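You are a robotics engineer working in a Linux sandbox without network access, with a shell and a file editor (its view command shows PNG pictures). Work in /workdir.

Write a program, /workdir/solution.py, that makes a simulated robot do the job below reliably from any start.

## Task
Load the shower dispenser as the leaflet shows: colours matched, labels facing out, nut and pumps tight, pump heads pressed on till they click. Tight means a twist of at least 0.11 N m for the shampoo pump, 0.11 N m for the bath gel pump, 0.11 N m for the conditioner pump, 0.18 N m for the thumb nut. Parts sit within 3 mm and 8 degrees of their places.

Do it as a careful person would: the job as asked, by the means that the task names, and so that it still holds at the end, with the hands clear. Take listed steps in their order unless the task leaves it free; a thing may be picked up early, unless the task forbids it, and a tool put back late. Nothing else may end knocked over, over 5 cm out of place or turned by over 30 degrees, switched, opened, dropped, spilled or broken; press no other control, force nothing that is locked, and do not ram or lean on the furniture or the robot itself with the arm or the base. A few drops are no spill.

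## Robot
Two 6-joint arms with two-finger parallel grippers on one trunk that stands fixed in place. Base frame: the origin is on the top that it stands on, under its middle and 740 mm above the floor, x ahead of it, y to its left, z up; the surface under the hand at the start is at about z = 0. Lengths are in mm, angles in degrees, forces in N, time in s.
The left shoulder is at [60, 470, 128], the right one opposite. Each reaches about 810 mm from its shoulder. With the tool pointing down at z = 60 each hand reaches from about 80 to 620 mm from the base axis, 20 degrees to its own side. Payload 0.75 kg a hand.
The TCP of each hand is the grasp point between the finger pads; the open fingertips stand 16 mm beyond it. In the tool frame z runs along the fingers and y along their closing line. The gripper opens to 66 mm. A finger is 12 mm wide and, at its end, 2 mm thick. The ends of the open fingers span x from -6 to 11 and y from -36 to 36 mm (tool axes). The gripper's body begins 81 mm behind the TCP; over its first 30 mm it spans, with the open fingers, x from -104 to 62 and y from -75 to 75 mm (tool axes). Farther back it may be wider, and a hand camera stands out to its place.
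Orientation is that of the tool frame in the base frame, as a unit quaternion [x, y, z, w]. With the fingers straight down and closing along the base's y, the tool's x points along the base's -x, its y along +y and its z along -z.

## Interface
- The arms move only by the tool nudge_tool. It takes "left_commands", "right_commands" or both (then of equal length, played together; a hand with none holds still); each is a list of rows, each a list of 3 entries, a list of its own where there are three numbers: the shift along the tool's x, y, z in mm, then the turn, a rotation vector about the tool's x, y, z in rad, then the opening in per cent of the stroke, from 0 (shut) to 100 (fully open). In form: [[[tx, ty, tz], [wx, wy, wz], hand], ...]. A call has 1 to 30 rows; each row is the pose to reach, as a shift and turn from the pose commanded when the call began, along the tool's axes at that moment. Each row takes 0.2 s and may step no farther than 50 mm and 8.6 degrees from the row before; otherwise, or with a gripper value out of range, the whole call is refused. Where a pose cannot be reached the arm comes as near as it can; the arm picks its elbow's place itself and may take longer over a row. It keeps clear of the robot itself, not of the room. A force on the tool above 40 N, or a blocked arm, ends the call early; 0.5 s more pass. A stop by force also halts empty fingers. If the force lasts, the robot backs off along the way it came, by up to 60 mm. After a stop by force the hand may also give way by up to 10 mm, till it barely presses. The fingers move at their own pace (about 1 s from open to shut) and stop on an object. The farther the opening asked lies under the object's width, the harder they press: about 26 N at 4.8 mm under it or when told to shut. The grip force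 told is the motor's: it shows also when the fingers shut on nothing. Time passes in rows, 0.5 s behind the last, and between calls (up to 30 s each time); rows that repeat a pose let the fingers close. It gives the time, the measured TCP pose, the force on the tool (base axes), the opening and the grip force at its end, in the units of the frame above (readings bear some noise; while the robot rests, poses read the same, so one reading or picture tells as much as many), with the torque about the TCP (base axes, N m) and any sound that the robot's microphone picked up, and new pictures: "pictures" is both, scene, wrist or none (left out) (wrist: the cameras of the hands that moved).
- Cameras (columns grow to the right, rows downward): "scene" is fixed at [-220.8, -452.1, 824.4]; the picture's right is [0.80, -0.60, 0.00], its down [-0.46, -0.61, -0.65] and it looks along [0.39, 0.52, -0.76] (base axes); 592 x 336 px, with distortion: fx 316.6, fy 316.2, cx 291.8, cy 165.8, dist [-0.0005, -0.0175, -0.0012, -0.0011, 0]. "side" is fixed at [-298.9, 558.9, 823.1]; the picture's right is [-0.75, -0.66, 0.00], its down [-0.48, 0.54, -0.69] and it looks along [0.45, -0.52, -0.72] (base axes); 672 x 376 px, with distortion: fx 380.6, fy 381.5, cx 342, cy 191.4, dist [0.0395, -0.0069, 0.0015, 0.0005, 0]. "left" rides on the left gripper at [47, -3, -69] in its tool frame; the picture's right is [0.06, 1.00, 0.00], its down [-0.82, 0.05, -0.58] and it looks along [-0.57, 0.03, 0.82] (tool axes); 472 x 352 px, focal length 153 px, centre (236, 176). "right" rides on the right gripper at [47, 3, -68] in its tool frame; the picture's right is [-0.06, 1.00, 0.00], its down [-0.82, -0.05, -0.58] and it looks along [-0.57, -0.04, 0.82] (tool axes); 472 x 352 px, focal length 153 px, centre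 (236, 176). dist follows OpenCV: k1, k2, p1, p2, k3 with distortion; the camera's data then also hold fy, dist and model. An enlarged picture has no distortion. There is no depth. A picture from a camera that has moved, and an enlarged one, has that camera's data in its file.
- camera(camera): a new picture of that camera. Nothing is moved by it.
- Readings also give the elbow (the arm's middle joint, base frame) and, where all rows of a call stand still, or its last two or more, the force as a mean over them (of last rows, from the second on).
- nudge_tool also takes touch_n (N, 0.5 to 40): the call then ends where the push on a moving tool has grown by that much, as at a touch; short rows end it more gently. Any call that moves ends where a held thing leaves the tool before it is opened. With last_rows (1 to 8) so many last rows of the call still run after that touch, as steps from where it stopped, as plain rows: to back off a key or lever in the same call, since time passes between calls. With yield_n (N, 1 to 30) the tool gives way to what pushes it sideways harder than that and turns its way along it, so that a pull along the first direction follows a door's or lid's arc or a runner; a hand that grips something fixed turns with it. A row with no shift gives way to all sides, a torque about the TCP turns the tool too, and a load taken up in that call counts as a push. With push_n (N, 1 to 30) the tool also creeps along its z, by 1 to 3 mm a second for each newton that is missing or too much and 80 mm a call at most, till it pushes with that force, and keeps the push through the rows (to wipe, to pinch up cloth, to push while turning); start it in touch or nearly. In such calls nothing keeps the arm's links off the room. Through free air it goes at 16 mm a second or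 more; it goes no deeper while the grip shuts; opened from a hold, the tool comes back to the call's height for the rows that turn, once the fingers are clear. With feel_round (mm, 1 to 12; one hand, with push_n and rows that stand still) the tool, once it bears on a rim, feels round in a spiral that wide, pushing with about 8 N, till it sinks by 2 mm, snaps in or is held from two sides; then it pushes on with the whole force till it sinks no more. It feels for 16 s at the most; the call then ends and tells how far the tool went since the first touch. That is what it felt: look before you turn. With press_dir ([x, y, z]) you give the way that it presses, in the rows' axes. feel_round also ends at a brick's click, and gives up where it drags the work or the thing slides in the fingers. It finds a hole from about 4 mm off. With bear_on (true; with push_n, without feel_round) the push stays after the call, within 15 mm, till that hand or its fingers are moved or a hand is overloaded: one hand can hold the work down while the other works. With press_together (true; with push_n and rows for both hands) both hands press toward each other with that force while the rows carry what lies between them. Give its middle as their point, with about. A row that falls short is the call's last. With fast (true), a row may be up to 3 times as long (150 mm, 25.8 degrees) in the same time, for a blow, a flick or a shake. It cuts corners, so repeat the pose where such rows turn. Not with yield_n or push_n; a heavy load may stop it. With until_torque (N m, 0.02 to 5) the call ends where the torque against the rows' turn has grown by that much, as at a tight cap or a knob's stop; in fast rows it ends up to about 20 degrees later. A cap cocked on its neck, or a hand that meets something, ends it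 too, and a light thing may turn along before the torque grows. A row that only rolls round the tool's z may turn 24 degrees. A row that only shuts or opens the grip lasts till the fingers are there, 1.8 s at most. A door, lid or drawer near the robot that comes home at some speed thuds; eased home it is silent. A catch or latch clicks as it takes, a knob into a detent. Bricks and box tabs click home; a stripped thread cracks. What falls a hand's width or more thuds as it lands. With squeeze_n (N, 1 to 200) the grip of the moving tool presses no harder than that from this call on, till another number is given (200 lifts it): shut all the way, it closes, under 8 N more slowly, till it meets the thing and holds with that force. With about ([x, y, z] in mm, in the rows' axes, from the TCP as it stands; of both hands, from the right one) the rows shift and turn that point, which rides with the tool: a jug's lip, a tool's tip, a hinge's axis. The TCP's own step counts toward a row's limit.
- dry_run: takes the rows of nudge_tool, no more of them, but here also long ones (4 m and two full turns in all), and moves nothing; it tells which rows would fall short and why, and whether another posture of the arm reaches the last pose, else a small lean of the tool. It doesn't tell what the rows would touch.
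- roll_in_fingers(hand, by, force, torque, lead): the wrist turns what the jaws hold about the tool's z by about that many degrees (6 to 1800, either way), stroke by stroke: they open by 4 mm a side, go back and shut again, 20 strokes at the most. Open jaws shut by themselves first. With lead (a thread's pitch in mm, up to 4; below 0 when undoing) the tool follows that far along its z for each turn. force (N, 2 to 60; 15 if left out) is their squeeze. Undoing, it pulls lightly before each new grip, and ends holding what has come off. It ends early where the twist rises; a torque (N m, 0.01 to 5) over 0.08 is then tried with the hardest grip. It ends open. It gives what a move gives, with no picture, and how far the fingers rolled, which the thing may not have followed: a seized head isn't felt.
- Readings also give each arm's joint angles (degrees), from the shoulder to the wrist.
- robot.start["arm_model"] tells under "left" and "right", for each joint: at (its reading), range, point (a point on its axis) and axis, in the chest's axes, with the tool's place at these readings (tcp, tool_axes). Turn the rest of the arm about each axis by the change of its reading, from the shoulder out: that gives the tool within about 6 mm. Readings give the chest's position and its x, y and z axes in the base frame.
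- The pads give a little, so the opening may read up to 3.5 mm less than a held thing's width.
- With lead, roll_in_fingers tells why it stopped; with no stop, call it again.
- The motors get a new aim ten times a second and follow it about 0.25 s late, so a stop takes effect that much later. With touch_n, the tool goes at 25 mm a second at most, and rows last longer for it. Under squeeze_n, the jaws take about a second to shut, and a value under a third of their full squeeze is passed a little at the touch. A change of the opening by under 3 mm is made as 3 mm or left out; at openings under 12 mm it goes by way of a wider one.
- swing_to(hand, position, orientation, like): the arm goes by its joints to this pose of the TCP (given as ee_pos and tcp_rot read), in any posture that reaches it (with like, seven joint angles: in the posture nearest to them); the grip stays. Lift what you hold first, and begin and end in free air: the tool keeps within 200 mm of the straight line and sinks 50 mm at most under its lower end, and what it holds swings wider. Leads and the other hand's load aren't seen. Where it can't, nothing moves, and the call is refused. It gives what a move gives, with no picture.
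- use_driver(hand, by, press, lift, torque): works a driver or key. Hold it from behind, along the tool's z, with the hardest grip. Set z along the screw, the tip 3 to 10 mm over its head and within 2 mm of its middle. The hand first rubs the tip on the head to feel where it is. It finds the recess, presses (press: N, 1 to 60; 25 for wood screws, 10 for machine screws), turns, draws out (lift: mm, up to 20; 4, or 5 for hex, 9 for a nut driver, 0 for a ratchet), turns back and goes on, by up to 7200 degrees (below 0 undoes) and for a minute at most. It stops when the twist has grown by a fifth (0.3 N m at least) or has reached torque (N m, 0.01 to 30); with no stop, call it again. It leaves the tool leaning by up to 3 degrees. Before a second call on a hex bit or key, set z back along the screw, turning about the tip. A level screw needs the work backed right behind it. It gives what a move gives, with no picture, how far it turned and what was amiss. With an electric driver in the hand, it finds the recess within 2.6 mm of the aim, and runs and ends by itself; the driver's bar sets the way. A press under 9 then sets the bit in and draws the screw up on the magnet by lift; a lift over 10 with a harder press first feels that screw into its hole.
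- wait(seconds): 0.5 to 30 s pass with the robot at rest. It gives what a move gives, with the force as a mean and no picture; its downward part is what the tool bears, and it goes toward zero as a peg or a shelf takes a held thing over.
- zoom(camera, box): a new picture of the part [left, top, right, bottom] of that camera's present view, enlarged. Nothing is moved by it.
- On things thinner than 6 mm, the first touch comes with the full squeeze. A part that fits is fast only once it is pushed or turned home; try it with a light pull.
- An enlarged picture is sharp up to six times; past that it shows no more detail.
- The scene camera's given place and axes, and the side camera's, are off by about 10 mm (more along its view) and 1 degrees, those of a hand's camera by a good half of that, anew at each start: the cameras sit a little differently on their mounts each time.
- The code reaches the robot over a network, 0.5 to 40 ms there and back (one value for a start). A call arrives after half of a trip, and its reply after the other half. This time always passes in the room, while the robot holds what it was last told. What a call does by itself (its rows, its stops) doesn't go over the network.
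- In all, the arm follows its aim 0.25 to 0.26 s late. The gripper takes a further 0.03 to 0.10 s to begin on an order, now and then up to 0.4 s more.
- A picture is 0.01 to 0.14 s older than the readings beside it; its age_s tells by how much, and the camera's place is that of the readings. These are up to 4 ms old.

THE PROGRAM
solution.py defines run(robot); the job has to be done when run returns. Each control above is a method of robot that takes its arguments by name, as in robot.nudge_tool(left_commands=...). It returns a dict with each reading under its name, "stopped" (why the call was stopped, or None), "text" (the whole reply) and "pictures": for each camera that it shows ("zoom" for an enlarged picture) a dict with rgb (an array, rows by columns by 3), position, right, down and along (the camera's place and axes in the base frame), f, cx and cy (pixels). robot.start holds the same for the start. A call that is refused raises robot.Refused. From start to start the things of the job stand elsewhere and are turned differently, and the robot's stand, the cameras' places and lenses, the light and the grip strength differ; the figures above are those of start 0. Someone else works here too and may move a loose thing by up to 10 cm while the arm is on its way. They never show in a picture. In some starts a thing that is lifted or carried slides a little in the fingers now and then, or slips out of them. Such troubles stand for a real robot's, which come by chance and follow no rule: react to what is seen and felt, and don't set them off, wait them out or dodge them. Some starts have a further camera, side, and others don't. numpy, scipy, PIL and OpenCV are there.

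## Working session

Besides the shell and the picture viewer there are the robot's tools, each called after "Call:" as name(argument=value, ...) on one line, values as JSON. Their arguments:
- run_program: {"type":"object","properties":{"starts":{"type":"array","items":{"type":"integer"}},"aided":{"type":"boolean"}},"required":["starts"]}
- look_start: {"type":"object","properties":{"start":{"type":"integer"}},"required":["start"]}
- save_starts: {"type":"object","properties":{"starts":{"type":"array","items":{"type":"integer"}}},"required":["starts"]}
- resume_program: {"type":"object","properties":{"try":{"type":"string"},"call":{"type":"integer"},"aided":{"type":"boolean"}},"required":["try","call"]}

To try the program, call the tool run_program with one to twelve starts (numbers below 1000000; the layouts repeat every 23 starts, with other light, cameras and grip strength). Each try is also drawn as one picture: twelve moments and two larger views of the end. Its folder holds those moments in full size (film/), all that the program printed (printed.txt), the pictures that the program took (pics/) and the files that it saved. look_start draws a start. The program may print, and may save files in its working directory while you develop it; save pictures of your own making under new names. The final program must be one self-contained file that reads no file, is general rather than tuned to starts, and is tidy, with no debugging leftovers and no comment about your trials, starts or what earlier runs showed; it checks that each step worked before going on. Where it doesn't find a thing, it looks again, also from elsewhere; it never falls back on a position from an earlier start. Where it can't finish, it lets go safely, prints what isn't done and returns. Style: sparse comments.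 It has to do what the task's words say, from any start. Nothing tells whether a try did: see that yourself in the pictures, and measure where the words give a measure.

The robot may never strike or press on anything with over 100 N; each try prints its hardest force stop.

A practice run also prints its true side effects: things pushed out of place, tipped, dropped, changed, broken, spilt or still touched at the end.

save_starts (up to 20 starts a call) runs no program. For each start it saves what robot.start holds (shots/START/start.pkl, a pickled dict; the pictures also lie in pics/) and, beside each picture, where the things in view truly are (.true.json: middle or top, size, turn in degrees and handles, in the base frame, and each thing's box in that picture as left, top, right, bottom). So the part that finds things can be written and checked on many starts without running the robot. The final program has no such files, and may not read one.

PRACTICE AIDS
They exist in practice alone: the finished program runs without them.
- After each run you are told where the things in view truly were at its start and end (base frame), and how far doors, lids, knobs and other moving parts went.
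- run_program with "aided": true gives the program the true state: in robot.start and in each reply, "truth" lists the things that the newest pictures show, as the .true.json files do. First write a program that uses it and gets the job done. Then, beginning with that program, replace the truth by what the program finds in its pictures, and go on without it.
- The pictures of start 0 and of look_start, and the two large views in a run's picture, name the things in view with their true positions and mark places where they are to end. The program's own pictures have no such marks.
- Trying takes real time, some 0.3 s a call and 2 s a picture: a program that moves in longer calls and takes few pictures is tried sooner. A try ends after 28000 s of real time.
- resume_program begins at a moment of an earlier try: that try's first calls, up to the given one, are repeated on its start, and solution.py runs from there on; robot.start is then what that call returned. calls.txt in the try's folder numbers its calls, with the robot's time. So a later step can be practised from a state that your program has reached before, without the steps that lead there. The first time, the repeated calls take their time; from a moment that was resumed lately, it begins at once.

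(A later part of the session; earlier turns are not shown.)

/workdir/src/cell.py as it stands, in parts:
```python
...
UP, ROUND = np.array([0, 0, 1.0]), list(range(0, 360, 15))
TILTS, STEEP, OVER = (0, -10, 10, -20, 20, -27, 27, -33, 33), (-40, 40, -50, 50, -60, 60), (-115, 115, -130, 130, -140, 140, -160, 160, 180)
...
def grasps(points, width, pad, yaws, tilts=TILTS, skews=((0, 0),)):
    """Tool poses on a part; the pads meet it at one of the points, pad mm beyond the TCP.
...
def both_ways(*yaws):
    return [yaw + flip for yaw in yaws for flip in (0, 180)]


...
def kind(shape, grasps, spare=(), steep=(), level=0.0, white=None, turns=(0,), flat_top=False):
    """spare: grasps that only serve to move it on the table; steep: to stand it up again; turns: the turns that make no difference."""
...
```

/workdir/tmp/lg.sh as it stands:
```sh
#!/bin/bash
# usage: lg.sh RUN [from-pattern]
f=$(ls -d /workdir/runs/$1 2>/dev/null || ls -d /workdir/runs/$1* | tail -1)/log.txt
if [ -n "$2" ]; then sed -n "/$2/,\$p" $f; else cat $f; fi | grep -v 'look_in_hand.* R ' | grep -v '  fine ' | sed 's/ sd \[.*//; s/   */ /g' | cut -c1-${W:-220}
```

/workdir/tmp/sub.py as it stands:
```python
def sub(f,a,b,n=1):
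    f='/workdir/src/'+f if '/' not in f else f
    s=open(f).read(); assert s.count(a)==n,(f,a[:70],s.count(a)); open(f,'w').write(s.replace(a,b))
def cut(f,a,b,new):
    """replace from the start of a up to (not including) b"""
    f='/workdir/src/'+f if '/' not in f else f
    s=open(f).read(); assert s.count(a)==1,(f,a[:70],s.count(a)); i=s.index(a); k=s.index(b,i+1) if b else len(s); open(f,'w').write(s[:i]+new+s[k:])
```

```bash
cd /workdir; for f in nut head; do grep -v '\] [0-9]* [0-3]s' tmp/f_$f.txt; tail -1 tmp/f_$f.txt; done; grep flip tmp/f_nut.txt | head -20
```

```text
19 flip [  68. -185.] room 34 ['r40', 'l50'] 9 5s
14 rim [  80. -205.] room 47 ['r25', 'r50'] 8 5s
19 flip [ 162. -205.] room 21 ['r40', 'l50'] 9 5s
16 rim [ 172. -237.] room 8 ['r40', 'l50'] 9 6s
13 tilt [115.  18.] room 1 [] None 4s
1 flip [ 111. -148.] room 3 ['r40', 'l50'] 9 5s
10 flip [256.  31.] room 30 ['r50', 'r40'] 8 5s
18 flip [  29. -184.] room 67 ['l50', 'l40'] 9 6s
2 rim [  2. -67.] room 6 ['r33', 'l40'] 9 5s
4 flip [ -23. -108.] room 35 ['r50', 'r52'] 8 4s
1 rim [  86. -117.] room 26 ['r25', 'r50'] 8 4s
0 flip [122. -80.] room 7 ['l0', 'l40', 'l52'] 8 14s
13 rim [106. -78.] room 12 ['r25', 'r52'] 8 4s
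1 flip [ 116. -225.] room 30 ['r50', 'r50'] 8 6s
1 flip [  12. -345.] room 21 ['r40', 'r52'] 8 4s
8 rim [100. -28.] room 17 [] None 2s
7 flip [ 96. -39.] room 18 ['l0', 'l50', 'l40'] 9 10s
4 rim [  62. -101.] room 35 ['r25', 'r52'] 8 4s
13 flip [  64. -114.] room 38 ['r50', 'r52'] 8 4s
13 rim [ 49. -67.] room 26 ['r33', 'l40'] 9 4s
14 tilt [ 145. -296.] room 31 ['r17', 'r50'] 8 6s
13 flip [ 81. -63.] room 30 ['r0', 'r40', 'r52'] 8 12s
4 rim [ 44. -54.] room 9 [] None 2s
6 tilt [ 57. -44.] room 9 ['l21', 'l52'] 8 4s
22 flip [ 75. -63.] room 30 ['r40', 'l50'] 8 5s
14 rim [  74. -221.] room 55 ['r25', 'r50'] 8 5s
20 tilt [ 100. -192.] room 8 ['l33'] 9 5s
3 flip [ 157. -182.] room 9 ['r20', 'r40', 'r52'] 8 19s
17 rim [ 81. -55.] room 30 [] None 2s
7 flip [ -43. -149.] room 53 ['l50', 'l40'] 9 6s
4 rim [  20. -130.] room 42 ['r33', 'l40'] 9 4s
21 tilt [117. -17.] room 1 [] None 4s
1 flip [  62. -108.] room 37 ['r40', 'l50'] 9 5s
3 flip [101. -66.] room 13 ['r20', 'r40', 'r52'] 8 14s
15 flip [ 250. -200.] room 4 ['r40', 'l50'] 9 5s
0 rim [79. -6.] room 17 [] None 2s
15 tilt [109. -83.] room 3 ['l21', 'l40'] 9 5s
3 flip [101.  -1.] room 13 ['l0', 'l40', 'l52'] 9 11s
8 flip [  66. -210.] room 29 ['r40', 'l50'] 9 5s
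4 rim [ 95. -81.] room 17 [] None 2s
{'flip': (20, 20), 'rim': (15, 20), 'tilt': (18, 20)}
{'flip': (20, 20), 'rim': (15, 20), 'tilt': (18, 20)}
19 flip [  14. -261.] room 58 ['r40', 'l40'] 1 5s
0 side2 [ 83. -22.] room 22 [] None 4s
21 flip [87. -1.] room 27 [] None 5s
5 side2 [95. 55.] room 14 [] None 2s
8 side [  42. -136.] room 33 ['r17', 'l40'] 1 5s
5 flip [ 141. -205.] room 24 ['r20', 'l40', 'l30'] 1 8s
13 flip [  56. -130.] room 30 ['r40', 'l40'] 6 4s
12 side [  96. -303.] room 10 ['r38', 'r40'] 1 4s
17 flip [ 137. -312.] room 30 ['r40', 'l50'] 2 4s
20 flip [ 129. -205.] room 23 ['r20', 'l40', 'l58'] 1 13s
2 side2 [ 60. -70.] room 29 ['r20', 'l30'] 6 4s
4 flip [  54. -205.] room 36 ['r40', 'l50'] 1 5s
21 side [ 107. -199.] room 34 ['r38', 'r40'] 6 5s
20 flip [  73. -247.] room 7 ['r40', 'l40'] 1 4s
3 side2 [ 120. -236.] room 30 ['r38', 'l50'] 6 4s
14 flip [ 25. -95.] room 21 ['r50', 'r50'] 1 5s
21 side2 [193. -86.] room 10 [] None 2s
11 flip [  81. -231.] room 44 ['r50', 'r50'] 1 6s
13 side [ 129. -220.] room 8 ['r20', 'l40'] 1 5s
4 side2 [ 116. -265.] room 30 ['r38', 'r40'] 1 4s
14 flip [  89. -315.] room 30 ['r40', 'l40'] 1 4s
22 side2 [ 134. -225.] room 31 ['r38', 'r40'] 1 4s
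1 flip [ 118. -308.] room 23 ['r0', 'r40', 'l50'] 1 9s
22 side2 [ 79. -96.] room 30 ['r38', 'l50'] 1 5s
8 flip [  30. -124.] room 14 ['r0', 'r40', 'l40'] 2 10s
16 side2 [  61. -158.] room 17 ['r17', 'l56'] 1 5s
{'flip': (14, 15), 'side': (15, 15), 'side2': (12, 15), 'nose': (15, 15)}
{'flip': (14, 15), 'side': (15, 15), 'side2': (12, 15), 'nose': (15, 15)}
19 flip [  68. -185.] room 34 ['r40', 'l50'] 9 5s
19 flip [ 162. -205.] room 21 ['r40', 'l50'] 9 5s
1 flip [ 111. -148.] room 3 ['r40', 'l50'] 9 5s
10 flip [256.  31.] room 30 ['r50', 'r40'] 8 5s
18 flip [  29. -184.] room 67 ['l50', 'l40'] 9 6s
4 flip [ -23. -108.] room 35 ['r50', 'r52'] 8 4s
0 flip [122. -80.] room 7 ['l0', 'l40', 'l52'] 8 14s
1 flip [ 116. -225.] room 30 ['r50', 'r50'] 8 6s
1 flip [  12. -345.] room 21 ['r40', 'r52'] 8 4s
7 flip [ 96. -39.] room 18 ['l0', 'l50', 'l40'] 9 10s
13 flip [  64. -114.] room 38 ['r50', 'r52'] 8 4s
13 flip [ 81. -63.] room 30 ['r0', 'r40', 'r52'] 8 12s
22 flip [ 75. -63.] room 30 ['r40', 'l50'] 8 5s
3 flip [ 157. -182.] room 9 ['r20', 'r40', 'r52'] 8 19s
7 flip [ -43. -149.] room 53 ['l50', 'l40'] 9 6s
1 flip [  62. -108.] room 37 ['r40', 'l50'] 9 5s
3 flip [101. -66.] room 13 ['r20', 'r40', 'r52'] 8 14s
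15 flip [ 250. -200.] room 4 ['r40', 'l50'] 9 5s
3 flip [101.  -1.] room 13 ['l0', 'l40', 'l52'] 9 11s
8 flip [  66. -210.] room 29 ['r40', 'l50'] 9 5s
```

```bash
cd /workdir; sed -n 5,62p src/cell.py
```

```text
UP, ROUND = np.array([0, 0, 1.0]), list(range(0, 360, 15))
TILTS, STEEP, OVER = (0, -10, 10, -20, 20, -27, 27, -33, 33), (-40, 40, -50, 50, -60, 60), (-115, 115, -130, 130, -140, 140, -160, 160, 180)
ROLLS = (0, 0), (0, 12), (0, -12)
LEANINGS = list(itertools.product((0, 10, -10), (0, -15, -30, 15), [0]))
LOOKOUTS = (150, 70, 0), (60, 180, 70), (80, 300, 0), (280, 330, 0), (250, 160, -70)


def grasps(points, width, pad, yaws, tilts=TILTS, skews=((0, 0),)):
    """Tool poses on a part; the pads meet it at one of the points, pad mm beyond the TCP.

    With a skew (mm, degrees) the hand is rolled and comes off-centre, and the fingers draw the part in as they shut."""
    return [SimpleNamespace(T=pose(p, down(rad(yaw), (0, rad(tilt))) @ rx(rad(roll))) @ pose([-2.4, 0, -pad]), width=width, pad=pad,
                            skew=pose(rz(rad(yaw)) @ [0, aside, 0]), opening=min(STROKE, width + 16 + 2 * abs(aside)),
                            cost=(abs(aside) + abs(roll)) / 6 + max(0, pad - 10) / 2)
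            for p, yaw, tilt, (aside, roll) in itertools.product(points, yaws, tilts, skews)]


def both_ways(*yaws):
    return [yaw + flip for yaw in yaws for flip in (0, 180)]


def resting(shape, R):
    """The pose, turned so, with the shape on the table and the middle of its axis over the origin."""
    P = shape.points
    return pose([*(-R[:2, 2] * (P[:, 2].min() + P[:, 2].max()) / 2), -(P @ R[2]).min()], R)


def kind(shape, grasps, spare=(), steep=(), level=0.0, white=None, turns=(0,), flat_top=False):
    """spare: grasps that only serve to move it on the table; steep: to stand it up again; turns: the turns that make no difference."""
    solids = shape.solids + (white.solids if white else [])
    whole, outside, width = Shape(solids, holes=shape.holes), skin(solids, 10), grasps[0].width
    sides = [rx(np.pi / 2) @ rz(a) for a in rad(turns[::3] if flat_top and len(turns) > 1 else (0, 180, -90))]
    rests = [pose()] * (white is None), [resting(whole, R) for R in sides], [resting(whole, rx(np.pi))] * flat_top
    return SimpleNamespace(**locals())


KINDS = {
    'bottle': kind(BOTTLE, grasps([(0, 0, 88)], 42, 8, (90, 270)), grasps([(0, 0, 88)], 42, 8, (0, 180)),
                   grasps([(0, 0, 72)], 42, 6, ROUND[::6], STEEP) + grasps([(0, 0, 30), (0, 0, 72)], 42, 6, ROUND[::6], (-85, 85))
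                   + grasps([(0, 0, 30), (0, 0, 72)], 56, 6, ROUND[3::6], (-85, 85))),
    'yoke': kind(YOKE, grasps([(0, y, 2) for y in (-31, 31)], 40, 14, (90, 270), TILTS[:5]), level=8),
    'nut': kind(NUT, grasps([(0, 0, 10)], 26.4, 8, ROUND, TILTS[:5]), turns=ROUND, flat_top=True,
                steep=grasps([(0, 0, 10)], 26.4, 11, ROUND, STEEP) + grasps([(0, 0, 7)], 26.4, 12, ROUND[::3], OVER)),
    'pump': kind(COLLAR, grasps([(0, 0, 10.5)], 31, 9, ROUND, TILTS + STEEP[1::2]), level=RACK_TOP, white=STEM, turns=ROUND,
                 steep=grasps([(0, 0, 9)], 31, 8, both_ways(0), (-85, 85, -60, 60, -110, 110))),
    'head': kind(HEAD, grasps([(0, 0, 17)], 25.2, 7, both_ways(0, -15, 15, -30, 30)), [
        *grasps([(0, 0, 17)], 25.2, 10, both_ways(-30, 30, -42, 42), TILTS[:7], ((0, 0), (8, 0), (-8, 0), (8, 12), (-8, -12), (15, 10), (-15, -10))),
        *(g for pad in (8, 12) for g in grasps([(-10.8, 0, 16.5)], 46.8, pad, both_ways(90, 78, 102), TILTS, ROLLS))], [
        *(g for z, tilts in ((16.5, STEEP), (13, OVER)) for g in grasps([(0, 0, z)], 25.2, 12, both_ways(0, -30, 30), tilts)),
        *(g for z, tilts in ((16.5, STEEP), (13, OVER)) for g in grasps([(-10.8, 0, z)], 46.8, 13, both_ways(90, 78, 102), tilts))],
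        flat_top=True),
}


class Part(Thing):
    def __init__(self, sort, tint):
        self.sort, self.kind, self.fitted, self.shots, self.last, self.turned, self.tried = sort, KINDS[sort], None, [], None, 0.0, []
```

```bash
cd /workdir; cat > tmp/e22.py <<'E'
import sys; sys.path[:0]=['tmp']
from sub import *
cut('cell.py','TILTS, STEEP, OVER = ','LEANINGS = ','''TILTS, STEEP = (0, -10, 10, -20, 20, -27, 27, -33, 33), (-40, 40, -50, 50, -60, 60)
FLAT, OVER = (-75, 75, -90, 90, -102, 102), (-115, 115, -130, 130, -140, 140, -160, 160, 180)
ROLLS, ENDWISE = ((0, 0), (0, 12), (0, -12)), ((0, 90), (0, -90))
''')
cut('cell.py',"    'nut': kind(NUT","    'pump': kind(",'''    'nut': kind(NUT, grasps([(0, 0, 10)], 26.4, 8, ROUND, TILTS[:5]), turns=ROUND, flat_top=True, steep=[
        *grasps([(0, 0, 10)], 26.4, 11, ROUND, STEEP), *grasps([(0, 0, 10)], 26.4, 10, ROUND[::12], FLAT),
        *grasps([(0, 0, 7)], 26.4, 12, ROUND[::3], OVER), *grasps([(0, 0, 7.5)], 15, 9, ROUND, [0], ENDWISE)]),
''')
cut('cell.py',"        *(g for z, tilts in ((16.5, STEEP), (13, OVER)) for g in grasps([(0, 0, z)]","}\n",'''        *(g for z, tilts in ((16.5, STEEP + FLAT), (13, OVER)) for g in grasps([(0, 0, z)], 25.2, 12, both_ways(0, -30, 30), tilts)),
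        *(g for z, tilts in ((16.5, STEEP + FLAT), (13, OVER)) for g in grasps([(-10.8, 0, z)], 46.8, 13, both_ways(90, 78, 102), tilts)),
        *grasps([(0, 0, 10.5)], 21, 9, ROUND, [0], ENDWISE)], flat_top=True),
''')
sub('cell.py',"cost=(abs(aside) + abs(roll)) / 6 + max","cost=(abs(aside) + min(abs(roll), 45)) / 6 + max")
E
python tmp/e22.py;  export OMP_NUM_THREADS=1 OPENBLAS_NUM_THREADS=1; (timeout 560 python tmp/t_fall.py nut 60 > tmp/f_nut.txt &  timeout 560 python tmp/t_fall.py head 60 > tmp/f_head.txt; wait);  for f in nut head; do grep  'None\| [1-9][0-9]s' tmp/f_$f.txt; tail -1 tmp/f_$f.txt; done
```

```text
13 tilt [115.  18.] room 1 [] None 4s
0 flip [122. -80.] room 7 ['l0', 'l40', 'l52'] 8 15s
7 flip [ 96. -39.] room 18 ['l0', 'l50', 'l40'] 9 11s
13 flip [ 81. -63.] room 30 ['r0', 'r40', 'r52'] 8 12s
3 flip [ 157. -182.] room 9 ['r20', 'r40', 'r52'] 8 19s
21 tilt [117. -17.] room 1 [] None 4s
3 flip [101. -66.] room 13 ['r20', 'r40', 'r52'] 8 15s
3 flip [101.  -1.] room 13 ['l0', 'l40', 'l52'] 9 10s
{'flip': (20, 20), 'rim': (20, 20), 'tilt': (18, 20)}
21 flip [87. -1.] room 27 [] None 5s
20 flip [ 129. -205.] room 23 ['r20', 'l40', 'l58'] 1 16s
1 flip [ 118. -308.] room 23 ['r0', 'r40', 'l50'] 1 10s
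8 flip [  30. -124.] room 14 ['r0', 'r40', 'l40'] 2 10s
{'flip': (14, 15), 'side': (15, 15), 'side2': (15, 15), 'nose': (15, 15)}
```

```bash
cd /workdir; export OMP_NUM_THREADS=1 OPENBLAS_NUM_THREADS=1; (timeout 560 python tmp/t_fall.py pump 50 > tmp/f_pump.txt &  timeout 560 python tmp/t_fall.py bottle 50 > tmp/f_bottle.txt; wait);  for f in pump bottle; do grep  'None\| [1-9][0-9]s' tmp/f_$f.txt; tail -1 tmp/f_$f.txt; done; head -20 tmp/f_pump.txt
```

```text
16 side [ 130. -200.] room 14 [] None 0s
20 side [ 288. -251.] room 21 [] None 0s
13 side [ 233. -172.] room 5 [] None 0s
15 side [  83. -148.] room 13 [] None 1s
9 side [ 166. -212.] room 7 [] None 0s
14 side [ 323. -316.] room 30 [] None 0s
7 side [ 181. -430.] room 7 [] None 0s
4 side [ 278. -225.] room 7 [] None 1s
13 side [ 279. -368.] room 8 [] None 0s
7 side [ 134. -184.] room 3 [] None 1s
21 side [89. 81.] room 20 [] None 0s
8 side [ 176. -311.] room 1 [] None 0s
0 side [ 194. -100.] room 2 [] None 0s
14 side [ 199. -197.] room 2 [] None 0s
17 side [ 154. -326.] room 11 [] None 0s
4 side [ 104. -133.] room 1 [] None 0s
1 side [ 114. -178.] room 1 [] None 1s
7 side [ 100. -108.] room 1 [] None 1s
{'side': (32, 50)}
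0 side1 [290. 301.] room 30 [] None 1s
21 side0 [190. 253.] room 4 [] None 1s
6 side0 [139. 280.] room 9 [] None 1s
5 side1 [150. 290.] room 4 [] None 1s
3 side1 [156. 119.] room 6 [] None 1s
6 side1 [144. 341.] room 27 [] None 1s
{'side0': (23, 25), 'side1': (21, 25)}
19 side [ 169. -265.] room 10 [] 29 0s
15 side [ 291. -423.] room 7 [] 29 0s
16 side [ 130. -200.] room 14 [] None 0s
4 side [ 300. -372.] room 26 [] 25 0s
1 side [ 123. -205.] room 15 [] 20 0s
4 side [ 209. -203.] room 3 [] 27 0s
20 side [ 288. -251.] room 21 [] None 0s
0 side [ 259. -169.] room 4 [] 76 1s
13 side [ 233. -172.] room 5 [] None 0s
15 side [ 272. -194.] room 4 [] 25 0s
5 side [247.  34.] room 4 [] 26 0s
15 side [  83. -148.] room 13 [] None 1s
19 side [ 307. -154.] room 30 [] 21 0s
0 side [119. -87.] room 10 [] 86 1s
11 side [ 260. -156.] room 13 [] 24 0s
6 side [ 127. -136.] room 10 [] 23 0s
6 side [ 186. -110.] room 2 ['l12'] 19 1s
9 side [ 166. -212.] room 7 [] None 0s
14 side [ 323. -316.] room 30 [] None 0s
15 side [ 301. -226.] room 30 [] 27 0s
```

Call:
resume_program(try="050_start52", call=352, aided=true)

```text
start 52: the program ran to its end; ended at 1457 s after 1077 calls; force stops 1, the hardest at 40 N; side effects: hk nut on the floor; picture: runs/052_start52/film.png
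truly, at the start (base frame, mm): square shampoo bottle middle [132.0, 347.0, 63.0], turned -57.0 degrees; square bath gel bottle middle [188.0, 240.0, 63.0], turned -116.0 degrees; square conditioner bottle middle [311.0, 335.0, 63.0], turned -89.0 degrees; locking yoke middle [25.0, 191.0, 3.0], turned -63.0 degrees; thumb nut middle [-4.0, -151.0, 8.0], turned -122.0 degrees; shampoo pump middle [220.0, -282.0, 79.0], turned -90.0 degrees; bath gel pump middle [220.0, -158.0, 79.0], turned -90.0 degrees; conditioner pump middle [220.0, -220.0, 79.0], turned -90.0 degrees; shampoo pump head middle [147.0, -191.0, 11.0], turned -72.0 degrees; bath gel pump head middle [133.0, -278.0, 11.0], turned -99.0 degrees; conditioner pump head middle [130.0, -97.0, 11.0], turned -116.0 degrees; leaflet middle [475.0, 59.0, 133.0], turned -81.0 degrees
truly, at the end (base frame, mm): square shampoo bottle middle [159.0, 111.0, 71.0], turned -90.0 degrees; square bath gel bottle middle [159.0, 51.0, 71.0], turned -90.0 degrees; square conditioner bottle middle [159.0, -9.0, 71.0], turned -90.0 degrees; locking yoke middle [181.0, 52.0, 116.0], turned -90.0 degrees; thumb nut middle [-4915.0, -1021.0, -726.0], turned -167.0 degrees; shampoo pump middle [220.0, -282.0, 79.0], turned -90.0 degrees; bath gel pump middle [220.0, -158.0, 79.0], turned -90.0 degrees; conditioner pump middle [220.0, -220.0, 79.0], turned -90.0 degrees; shampoo pump head middle [147.0, -191.0, 11.0], turned -72.0 degrees; bath gel pump head middle [133.0, -278.0, 11.0], turned -99.0 degrees; conditioner pump head middle [130.0, -97.0, 11.0], turned -116.0 degrees
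no hand can bring the nut to its place
the left arm was stopped: stopped in row 6 (left hand): the held thing left the tool; the commanded pose is now the measured one
the nut is not to be found
the nut is not to be found
the nut is not to be found
the nut is not to be found
the nut is not to be found
the nut is not to be found
the nut is not to be found
FAILED nut
orkdir/src/cell.py", line 202, in park
    self.go(arm, pose([290, 450 * arm.side, 320], down(0)))
                                  ^^^^^^^^
AttributeError: 'NoneType' object has no attribute 'side'
 real 1095 in calls 813 00:29:53
```

```bash
cd /workdir; wc -l src/*.py; W=200 tmp/lg.sh 052_start52 | grep -v 'fit#' | head -120
```

```text
   295 src/arm.py
   103 src/calib.py
   379 src/cell.py
   155 src/dev.py
    10 src/devlog.py
    41 src/devvis.py
   116 src/find.py
   101 src/geo.py
   562 src/job.py
    35 src/kin.py
   105 src/shapes.py
   348 src/vis.py
  2250 total
 352 0.0 > do nut
 352 0.0 > load nut
 352 0.0 > bring nut
 356 263.6 < go right T([ 15.2 -107.4 268.8] y-108 l180) q[97. 2. 80. 0. 98. 25.]
 360 265.8 < go right T([ -89.6 -187.8 253.9] y-111 l165) q[126. -13. 101. -13. 84. 58.]
 364 269.0 < go right T([ 93.6 -143.4 253.9] y-45 l165) q[ 76. -11. 99. 13. 85. -58.]
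 365 269.0 patches #1 nut [[38.0, -120.0, 10.0], [133.0, 71.0, 102.0]] truth {'c': [40.0, -119.0, 8.0], 'tilt': 180, 'yaw': 93.0, 'z': [0.0, 15.0]}
 368 275.2 < go right T([139.8 -98.7 118.8] y-76 l165) q[ 74. -0. 114. 9. 54. -34.]
 372 279.5 < go right T([ 6.5 -151.9 137.7] y-156 l150) q[117. -4. 118. -32. 71. 106.]
 376 283.6 < go right T([ 40.6 -71. 138.7] y-86 l180) q[93. 10. 95. 0. 75. -1.]
 377 283.6 > make_out nut [ 37.91 -120.27 9.9 ] (.., .., ..)
 377 283.6 patches #2 nut [[39.0, -119.0, 4.0], [40.0, -110.0, -18.0]] truth {'c': [40.0, -119.0, 8.0], 'tilt': 180, 'yaw': 93.0, 'z': [0.0, 15.0]}
 377 283.6 note make_out 0.92 179.71 [ 39.27 -119.28 16.17] 1.1 tq 0.0 tw -0.01 F [0.2, 1.6, 4.4] [40.0, -119.0, 8.0] [0.0, 15.0] 93.0 180
 377 283.6 note make_out 0.92 179.8 [ 39.24 -119.32 16.1 ] 1.05 tq 0.0 tw -0.01 F [0.2, 1.6, 4.4] [40.0, -119.0, 8.0] [0.0, 15.0] 93.0 180
 377 283.6 note make_out 0.51 137.44 [ 39.96 -126.15 14.23] -5.63 tq 0.0 tw -0.01 F [0.2, 1.6, 4.4] [40.0, -119.0, 8.0] [0.0, 15.0] 93.0 180
 377 283.6 note make_out 0.51 141.02 [ 39.82 -125.82 14.05] -5.8 tq 0.0 tw -0.01 F [0.2, 1.6, 4.4] [40.0, -119.0, 8.0] [0.0, 15.0] 93.0 180
 377 283.6 note make_out 0.48 149.57 [ 34.85 -122.87 11.46] -8.08 tq 0.0 tw -0.01 F [0.2, 1.6, 4.4] [40.0, -119.0, 8.0] [0.0, 15.0] 93.0 180
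 377 283.6 note make_out 0.5 143.5 [ 45.71 -121.68 14.86] -4.95 tq 0.0 tw -0.01 F [0.2, 1.6, 4.4] [40.0, -119.0, 8.0] [0.0, 15.0] 93.0 180
 377 283.6 < make_out True
 377 283.6 < make_out T([ 39.3 -119.3 16.2] y119 l180) mid [ 39. -119. 9.] truth {'c': [40.0, -119.0, 8.0], 'tilt': 180, 'yaw': 93.0, 'z': [0.0, 15.0]}
 377 283.6 > inspect nut
 380 289.2 < go right T([ 42.2 -70.1 119.9] y-87 l180) q[93. 11. 97. -0. 72. -1.]
 382 289.2 < plan_to_seat None
 382 289.2 > relay nut
 384 289.2 < plan_to_seat None
 386 289.2 < plan_to_seat None
 390 289.2 < plan_to_seat {9.6, right, {T([-1.7 1.7 18. ] y-45 l180), 26.4, 8, T([0. 0. 0.] y0 l0)}, T([209.6 51.8 118.5] y45 l0)}
 390 289.2 > take right nut {T([-0. -7.6 -2.6] y-90 l50), 26.4, 12, T([0. 0. 0.] y0 l0)}
 394 300.4 < go right T([ 32.2 -122.7 58. ] y-150 l130) q[121. 11. 128. -60. 62. 131.]
 397 302.0 < settle True [0.0 0.4 1.0 | -0.1 0.2 -0.0]
 399 303.1 < settle True [0.2 -0.7 -0.1 | -0.1 0.2 -0.0]
 406 308.1 < settle False [-0.5 0.2 -1.0 | 0.1 -0.7 -0.4]
 407 309.1 < set_opening 0.0 -> 25.8 33N
 409 310.2 > set_down right T([ 12.5 -160. 13.2] y-90 l90)
 412 316.6 < go right T([ 6.4 -160. 69.6] y4 l139) q[121. 13. 115. -35. 78. -46.]
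 415 318.4 < settle True [0.2 0.1 0.2 | -0.1 -0.2 -0.0]
 417 320.5 < settle True [-0.2 0.6 0.7 | -0.4 0.5 -0.1]
 418 321.6 > let_go right
 420 323.3 < set_opening 34.4 -> 34.4 0N
 427 330.5 < go right T([ 10.8 -110.7 268.8] y-81 l180) q[98. 1. 81. 0. 98. -1.]
 431 333.1 < go right T([ -74.1 -190.7 253.9] y-113 l165) q[124. -16. 103. -13. 84. 57.]
 435 336.3 < go right T([ 113.2 -155.8 253.9] y-49 l165) q[ 73. -13. 101. 13. 84. -59.]
 436 336.3 patches #3 nut [[39.0, -162.0, 11.0], [37.0, -167.0, 46.0]] truth {'c': [41.0, -161.0, 8.0], 'tilt': 180, 'yaw': 260.0, 'z': [0.0, 15.0]}
 439 341.7 < go right T([ 78.5 -174.4 138.3] y-19 l150) q[ 67. -9. 124. 32. 71. -106.]
 443 346.0 < go right T([ -57. -154.9 119.4] y-93 l165) q[115. -8. 123. -9. 53. 32.]
 448 349.0 < go right T([ 40.9 -112.8 139.3] y-86 l180) q[ 93. 2. 105. 0. 73. -1.]
 449 349.0 > make_out nut [ 38.51 -162.14 10.52] (.., .., ..)
 449 349.0 patches #4 nut [[40.0, -160.0, 4.0], [40.0, -152.0, -19.0]] truth {'c': [41.0, -161.0, 8.0], 'tilt': 180, 'yaw': 260.0, 'z': [0.0, 15.0]}
 449 349.0 note make_out 0.91 179.82 [ 40.17 -161.38 16.77] 1.73 tq 0.04 tw -0.00 F [-0.3, 1.4, 3.4] [41.0, -161.0, 8.0] [0.0, 15.0] 260.0 180
 449 349.0 note make_out 0.92 179.9 [ 40.18 -161.39 16.78] 1.75 tq 0.04 tw -0.00 F [-0.3, 1.4, 3.4] [41.0, -161.0, 8.0] [0.0, 15.0] 260.0 180
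 449 349.0 note make_out 0.51 138.22 [ 41.06 -168.35 14.96] -4.92 tq 0.04 tw -0.00 F [-0.3, 1.4, 3.4] [41.0, -161.0, 8.0] [0.0, 15.0] 260.0 180
 449 349.0 note make_out 0.5 140.31 [ 40.5 -168.06 13.92] -5.94 tq 0.04 tw -0.00 F [-0.3, 1.4, 3.4] [41.0, -161.0, 8.0] [0.0, 15.0] 260.0 180
 449 349.0 note make_out 0.92 179.86 [ 40.2 -161.37 16.77] 1.74 tq 0.04 tw -0.00 F [-0.3, 1.4, 3.4] [41.0, -161.0, 8.0] [0.0, 15.0] 260.0 180
 449 349.0 note make_out 0.91 179.83 [ 40.18 -161.37 16.8 ] 1.76 tq 0.04 tw -0.00 F [-0.3, 1.4, 3.4] [41.0, -161.0, 8.0] [0.0, 15.0] 260.0 180
 449 349.0 < make_out True
 449 349.0 < make_out T([ 40.2 -161.4 16.8] y131 l180) mid [ 40. -161. 9.] truth {'c': [41.0, -161.0, 8.0], 'tilt': 180, 'yaw': 260.0, 'z': [0.0, 15.0]}
 449 349.0 < relay True
 449 349.0 > inspect nut
 452 354.2 < go right T([ 42.9 -112.1 120.5] y-86 l180) q[ 93. 3. 107. -0. 70. -1.]
 454 354.2 < plan_to_seat None
 454 354.2 > relay nut
 456 354.2 < plan_to_seat None
 460 354.2 < plan_to_seat {9.0, left, {T([-0. -2.4 18. ] y90 l180), 26.4, 8, T([0. 0. 0.] y0 l0)}, T([209.6 51.8 118.5] y15 l0)}
 460 354.2 > take right nut {T([-0. -7.6 -2.6] y-90 l50), 26.4, 12, T([0. 0. 0.] y0 l0)}
 463 361.9 < go right T([ 34.3 -166.1 58.2] y-138 l130) q[124. 1. 142. -68. 54. 133.]
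 466 363.5 < settle True [-0.6 1.3 1.6 | 0.2 -0.1 -0.2]
 468 364.6 < settle True [-0.2 1.1 1.2 | 0.3 -0.1 0.2]
 475 369.4 < settle False [0.0 -0.1 -2.5 | -0.4 0.6 0.1]
 476 370.6 < set_opening 0.0 -> 25.4 34N
 478 371.7 > set_down right T([ 14.7 -194.7 13.2] y-135 l90)
 481 376.8 < go right T([ 11.6 -192. 60.5] y-45 l141) q[111. 19. 108. -15. 90. -19.]
 483 377.6 < settle True [-0.1 -0.3 1.4 | 0.2 -0.0 0.0]
 486 380.2 < settle True [0.1 0.3 1.3 | -0.1 -0.4 -0.1]
 487 381.2 > let_go right
 489 382.9 < set_opening 34.4 -> 34.2 0N
 495 388.0 < go right T([ 12.5 -145.4 268.8] y-81 l180) q[98. -6. 88. 0. 97. -1.]
 499 390.4 < go right T([ -75.5 -224.5 253.9] y-109 l165) q[128. -21. 108. -12. 85. 57.]
 503 393.4 < go right T([ 118.9 -186.9 253.9] y-53 l165) q[ 69. -19. 106. 13. 85. -58.]
 504 393.4 patches #5 nut [[25.0, -208.0, 10.0]] truth {'c': [25.0, -206.0, 8.0], 'tilt': 180, 'yaw': -3.0, 'z': [0.0, 15.0]}
 507 398.6 < go right T([ 67.5 -212.6 138.1] y-19 l150) q[ 65. -16. 131. 31. 72. -107.]
 511 403.9 < go right T([ -8.8 -233.4 138.1] y-145 l150) q[130. -19. 133. -31. 72. 106.]
 515 407.7 < go right T([ 24. -158.9 139. ] y-82 l180) q[ 97. -6. 115. -0. 71. -1.]
 516 407.7 > make_out nut [ 24.73 -208.25 10.28] (.., .., ..)
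 516 407.7 patches #6 nut [[25.0, -206.0, 3.0], [25.0, -195.0, -21.0]] truth {'c': [25.0, -206.0, 8.0], 'tilt': 180, 'yaw': -3.0, 'z': [0.0, 15.0]}
 516 407.7 note make_out 0.91 179.75 [ 25.13 -206.42 16.66] 1.6 tq 0.07 tw -0.00 F [0.8, 1.5, 2.5] [25.0, -206.0, 8.0] [0.0, 15.0] -3.0 180
 516 407.7 note make_out 0.9 179.6 [ 25.14 -206.38 16.49] 1.4 tq 0.07 tw -0.00 F [0.8, 1.5, 2.5] [25.0, -206.0, 8.0] [0.0, 15.0] -3.0 180
 516 407.7 note make_out 0.49 138.0 [ 26.01 -213.41 14.87] -5.0 tq 0.07 tw -0.00 F [0.8, 1.5, 2.5] [25.0, -206.0, 8.0] [0.0, 15.0] -3.0 180
 516 407.7 note make_out 0.5 140.88 [ 26.06 -213.15 14.56] -5.3 tq 0.07 tw -0.00 F [0.8, 1.5, 2.5] [25.0, -206.0, 8.0] [0.0, 15.0] -3.0 180
 516 407.7 note make_out 0.9 179.84 [ 25.13 -206.39 16.7 ] 1.66 tq 0.07 tw -0.00 F [0.8, 1.5, 2.5] [25.0, -206.0, 8.0] [0.0, 15.0] -3.0 180
 516 407.7 note make_out 0.46 142.56 [ 31.12 -208.71 14.99] -4.83 tq 0.07 tw -0.00 F [0.8, 1.5, 2.5] [25.0, -206.0, 8.0] [0.0, 15.0] -3.0 180
 516 407.7 < make_out True
 516 407.7 < make_out T([ 25.1 -206.4 16.7] y98 l180) mid [ 25. -206. 9.] truth {'c': [25.0, -206.0, 8.0], 'tilt': 180, 'yaw': -3.0, 'z': [0.0, 15.0]}
 516 407.7 < relay True
 516 407.7 > inspect nut
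 519 412.1 < go right T([ 24.5 -157.1 120.4] y-82 l180) q[ 96. -4. 116. 0. 68. -1.]
 521 412.1 < plan_to_seat None
 521 412.1 > relay nut
 523 412.1 < plan_to_seat None
 526 412.1 < plan_to_seat {9.7, right, {T([-0.6 2.3 18. ] y-75 l180), 26.4, 8, T([0. 0. 0.] y0 l0)}, T([209.6 51.8 118.5] y75 l0)}
 526 412.1 > take right nut {T([-5.4 -5.4 -2.6] y-135 l50), 26.4, 12, T([0. 0. 0.] y0 l0)}
 529 419.9 < go right T([ 19.6 -211.8 58.4] y-132 l131) q[134. -6. 151. -66. 55. 136.]
 531 420.8 < settle True [-0.2 1.2 0.6 | 0.2 -0.0 -0.0]
 535 423.3 < settle True [-0.3 0.5 1.7 | -0.3 0.0 -0.1]
 542 428.1 < settle False [0.3 2.3 -0.4 | -0.1 0.9 -0.7]
 543 429.3 < set_opening 0.0 -> 25.6 33N
 545 430.4 > set_down right T([ 14.7 -194.7 13.2] y-135 l90)
 548 435.3 < go right T([ 12.5 -192.9 66.2] y-44 l141) q[110. 18. 108. -15. 91. -20.]
 550 436.2 < settle True [0.7 -0.3 0.9 | 0.2 0.1 -0.0]
 553 438.8 < settle True [0.1 -0.0 -0.0 | -0.3 -0.1 -0.0]
 554 439.9 > let_go right
 556 442.0 < set_opening 34.4 -> 34.3 0N
 562 447.2 < go right T([ 12.5 -145.4 268.8] y-81 l180) q[98. -6. 89. -0. 97. -1.]
 566 449.6 < go right T([ -75.5 -224.5 253.9] y-109 l165) q[128. -21. 108. -13. 85. 57.]
 570 452.6 < go right T([ 118.9 -186.9 253.9] y-53 l165) q[ 70. -19. 106. 13. 85. -58.]
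 571 452.6 patches #7 nut [[25.0, -209.0, 10.0], [14.0, -209.0, 39.0]] truth {'c': [25.0, -206.0, 8.0], 'tilt': 180, 'yaw': 90.0, 'z': [0.0, 15.0]}
 574 458.2 < go right T([ 67.6 -213. 138.1] y-19 l150) q[ 66. -17. 131. 31. 72. -107.]
 578 463.5 < go right T([ -8.8 -233.8 138.1] y-145 l150) q[130. -19. 133. -31. 72. 107.]
 582 467.4 < go right T([ 24. -159.3 139.1] y-82 l180) q[ 97. -6. 114. 0. 72. -1.]
 583 467.4 > make_out nut [ 24.76 -208.72 10.3 ] (.., .., ..)
 583 467.4 patches #8 nut [[25.0, -206.0, 3.0], [25.0, -198.0, -23.0]] truth {'c': [25.0, -206.0, 8.0], 'tilt': 180, 'yaw': 90.0, 'z': [0.0, 15.0]}
```

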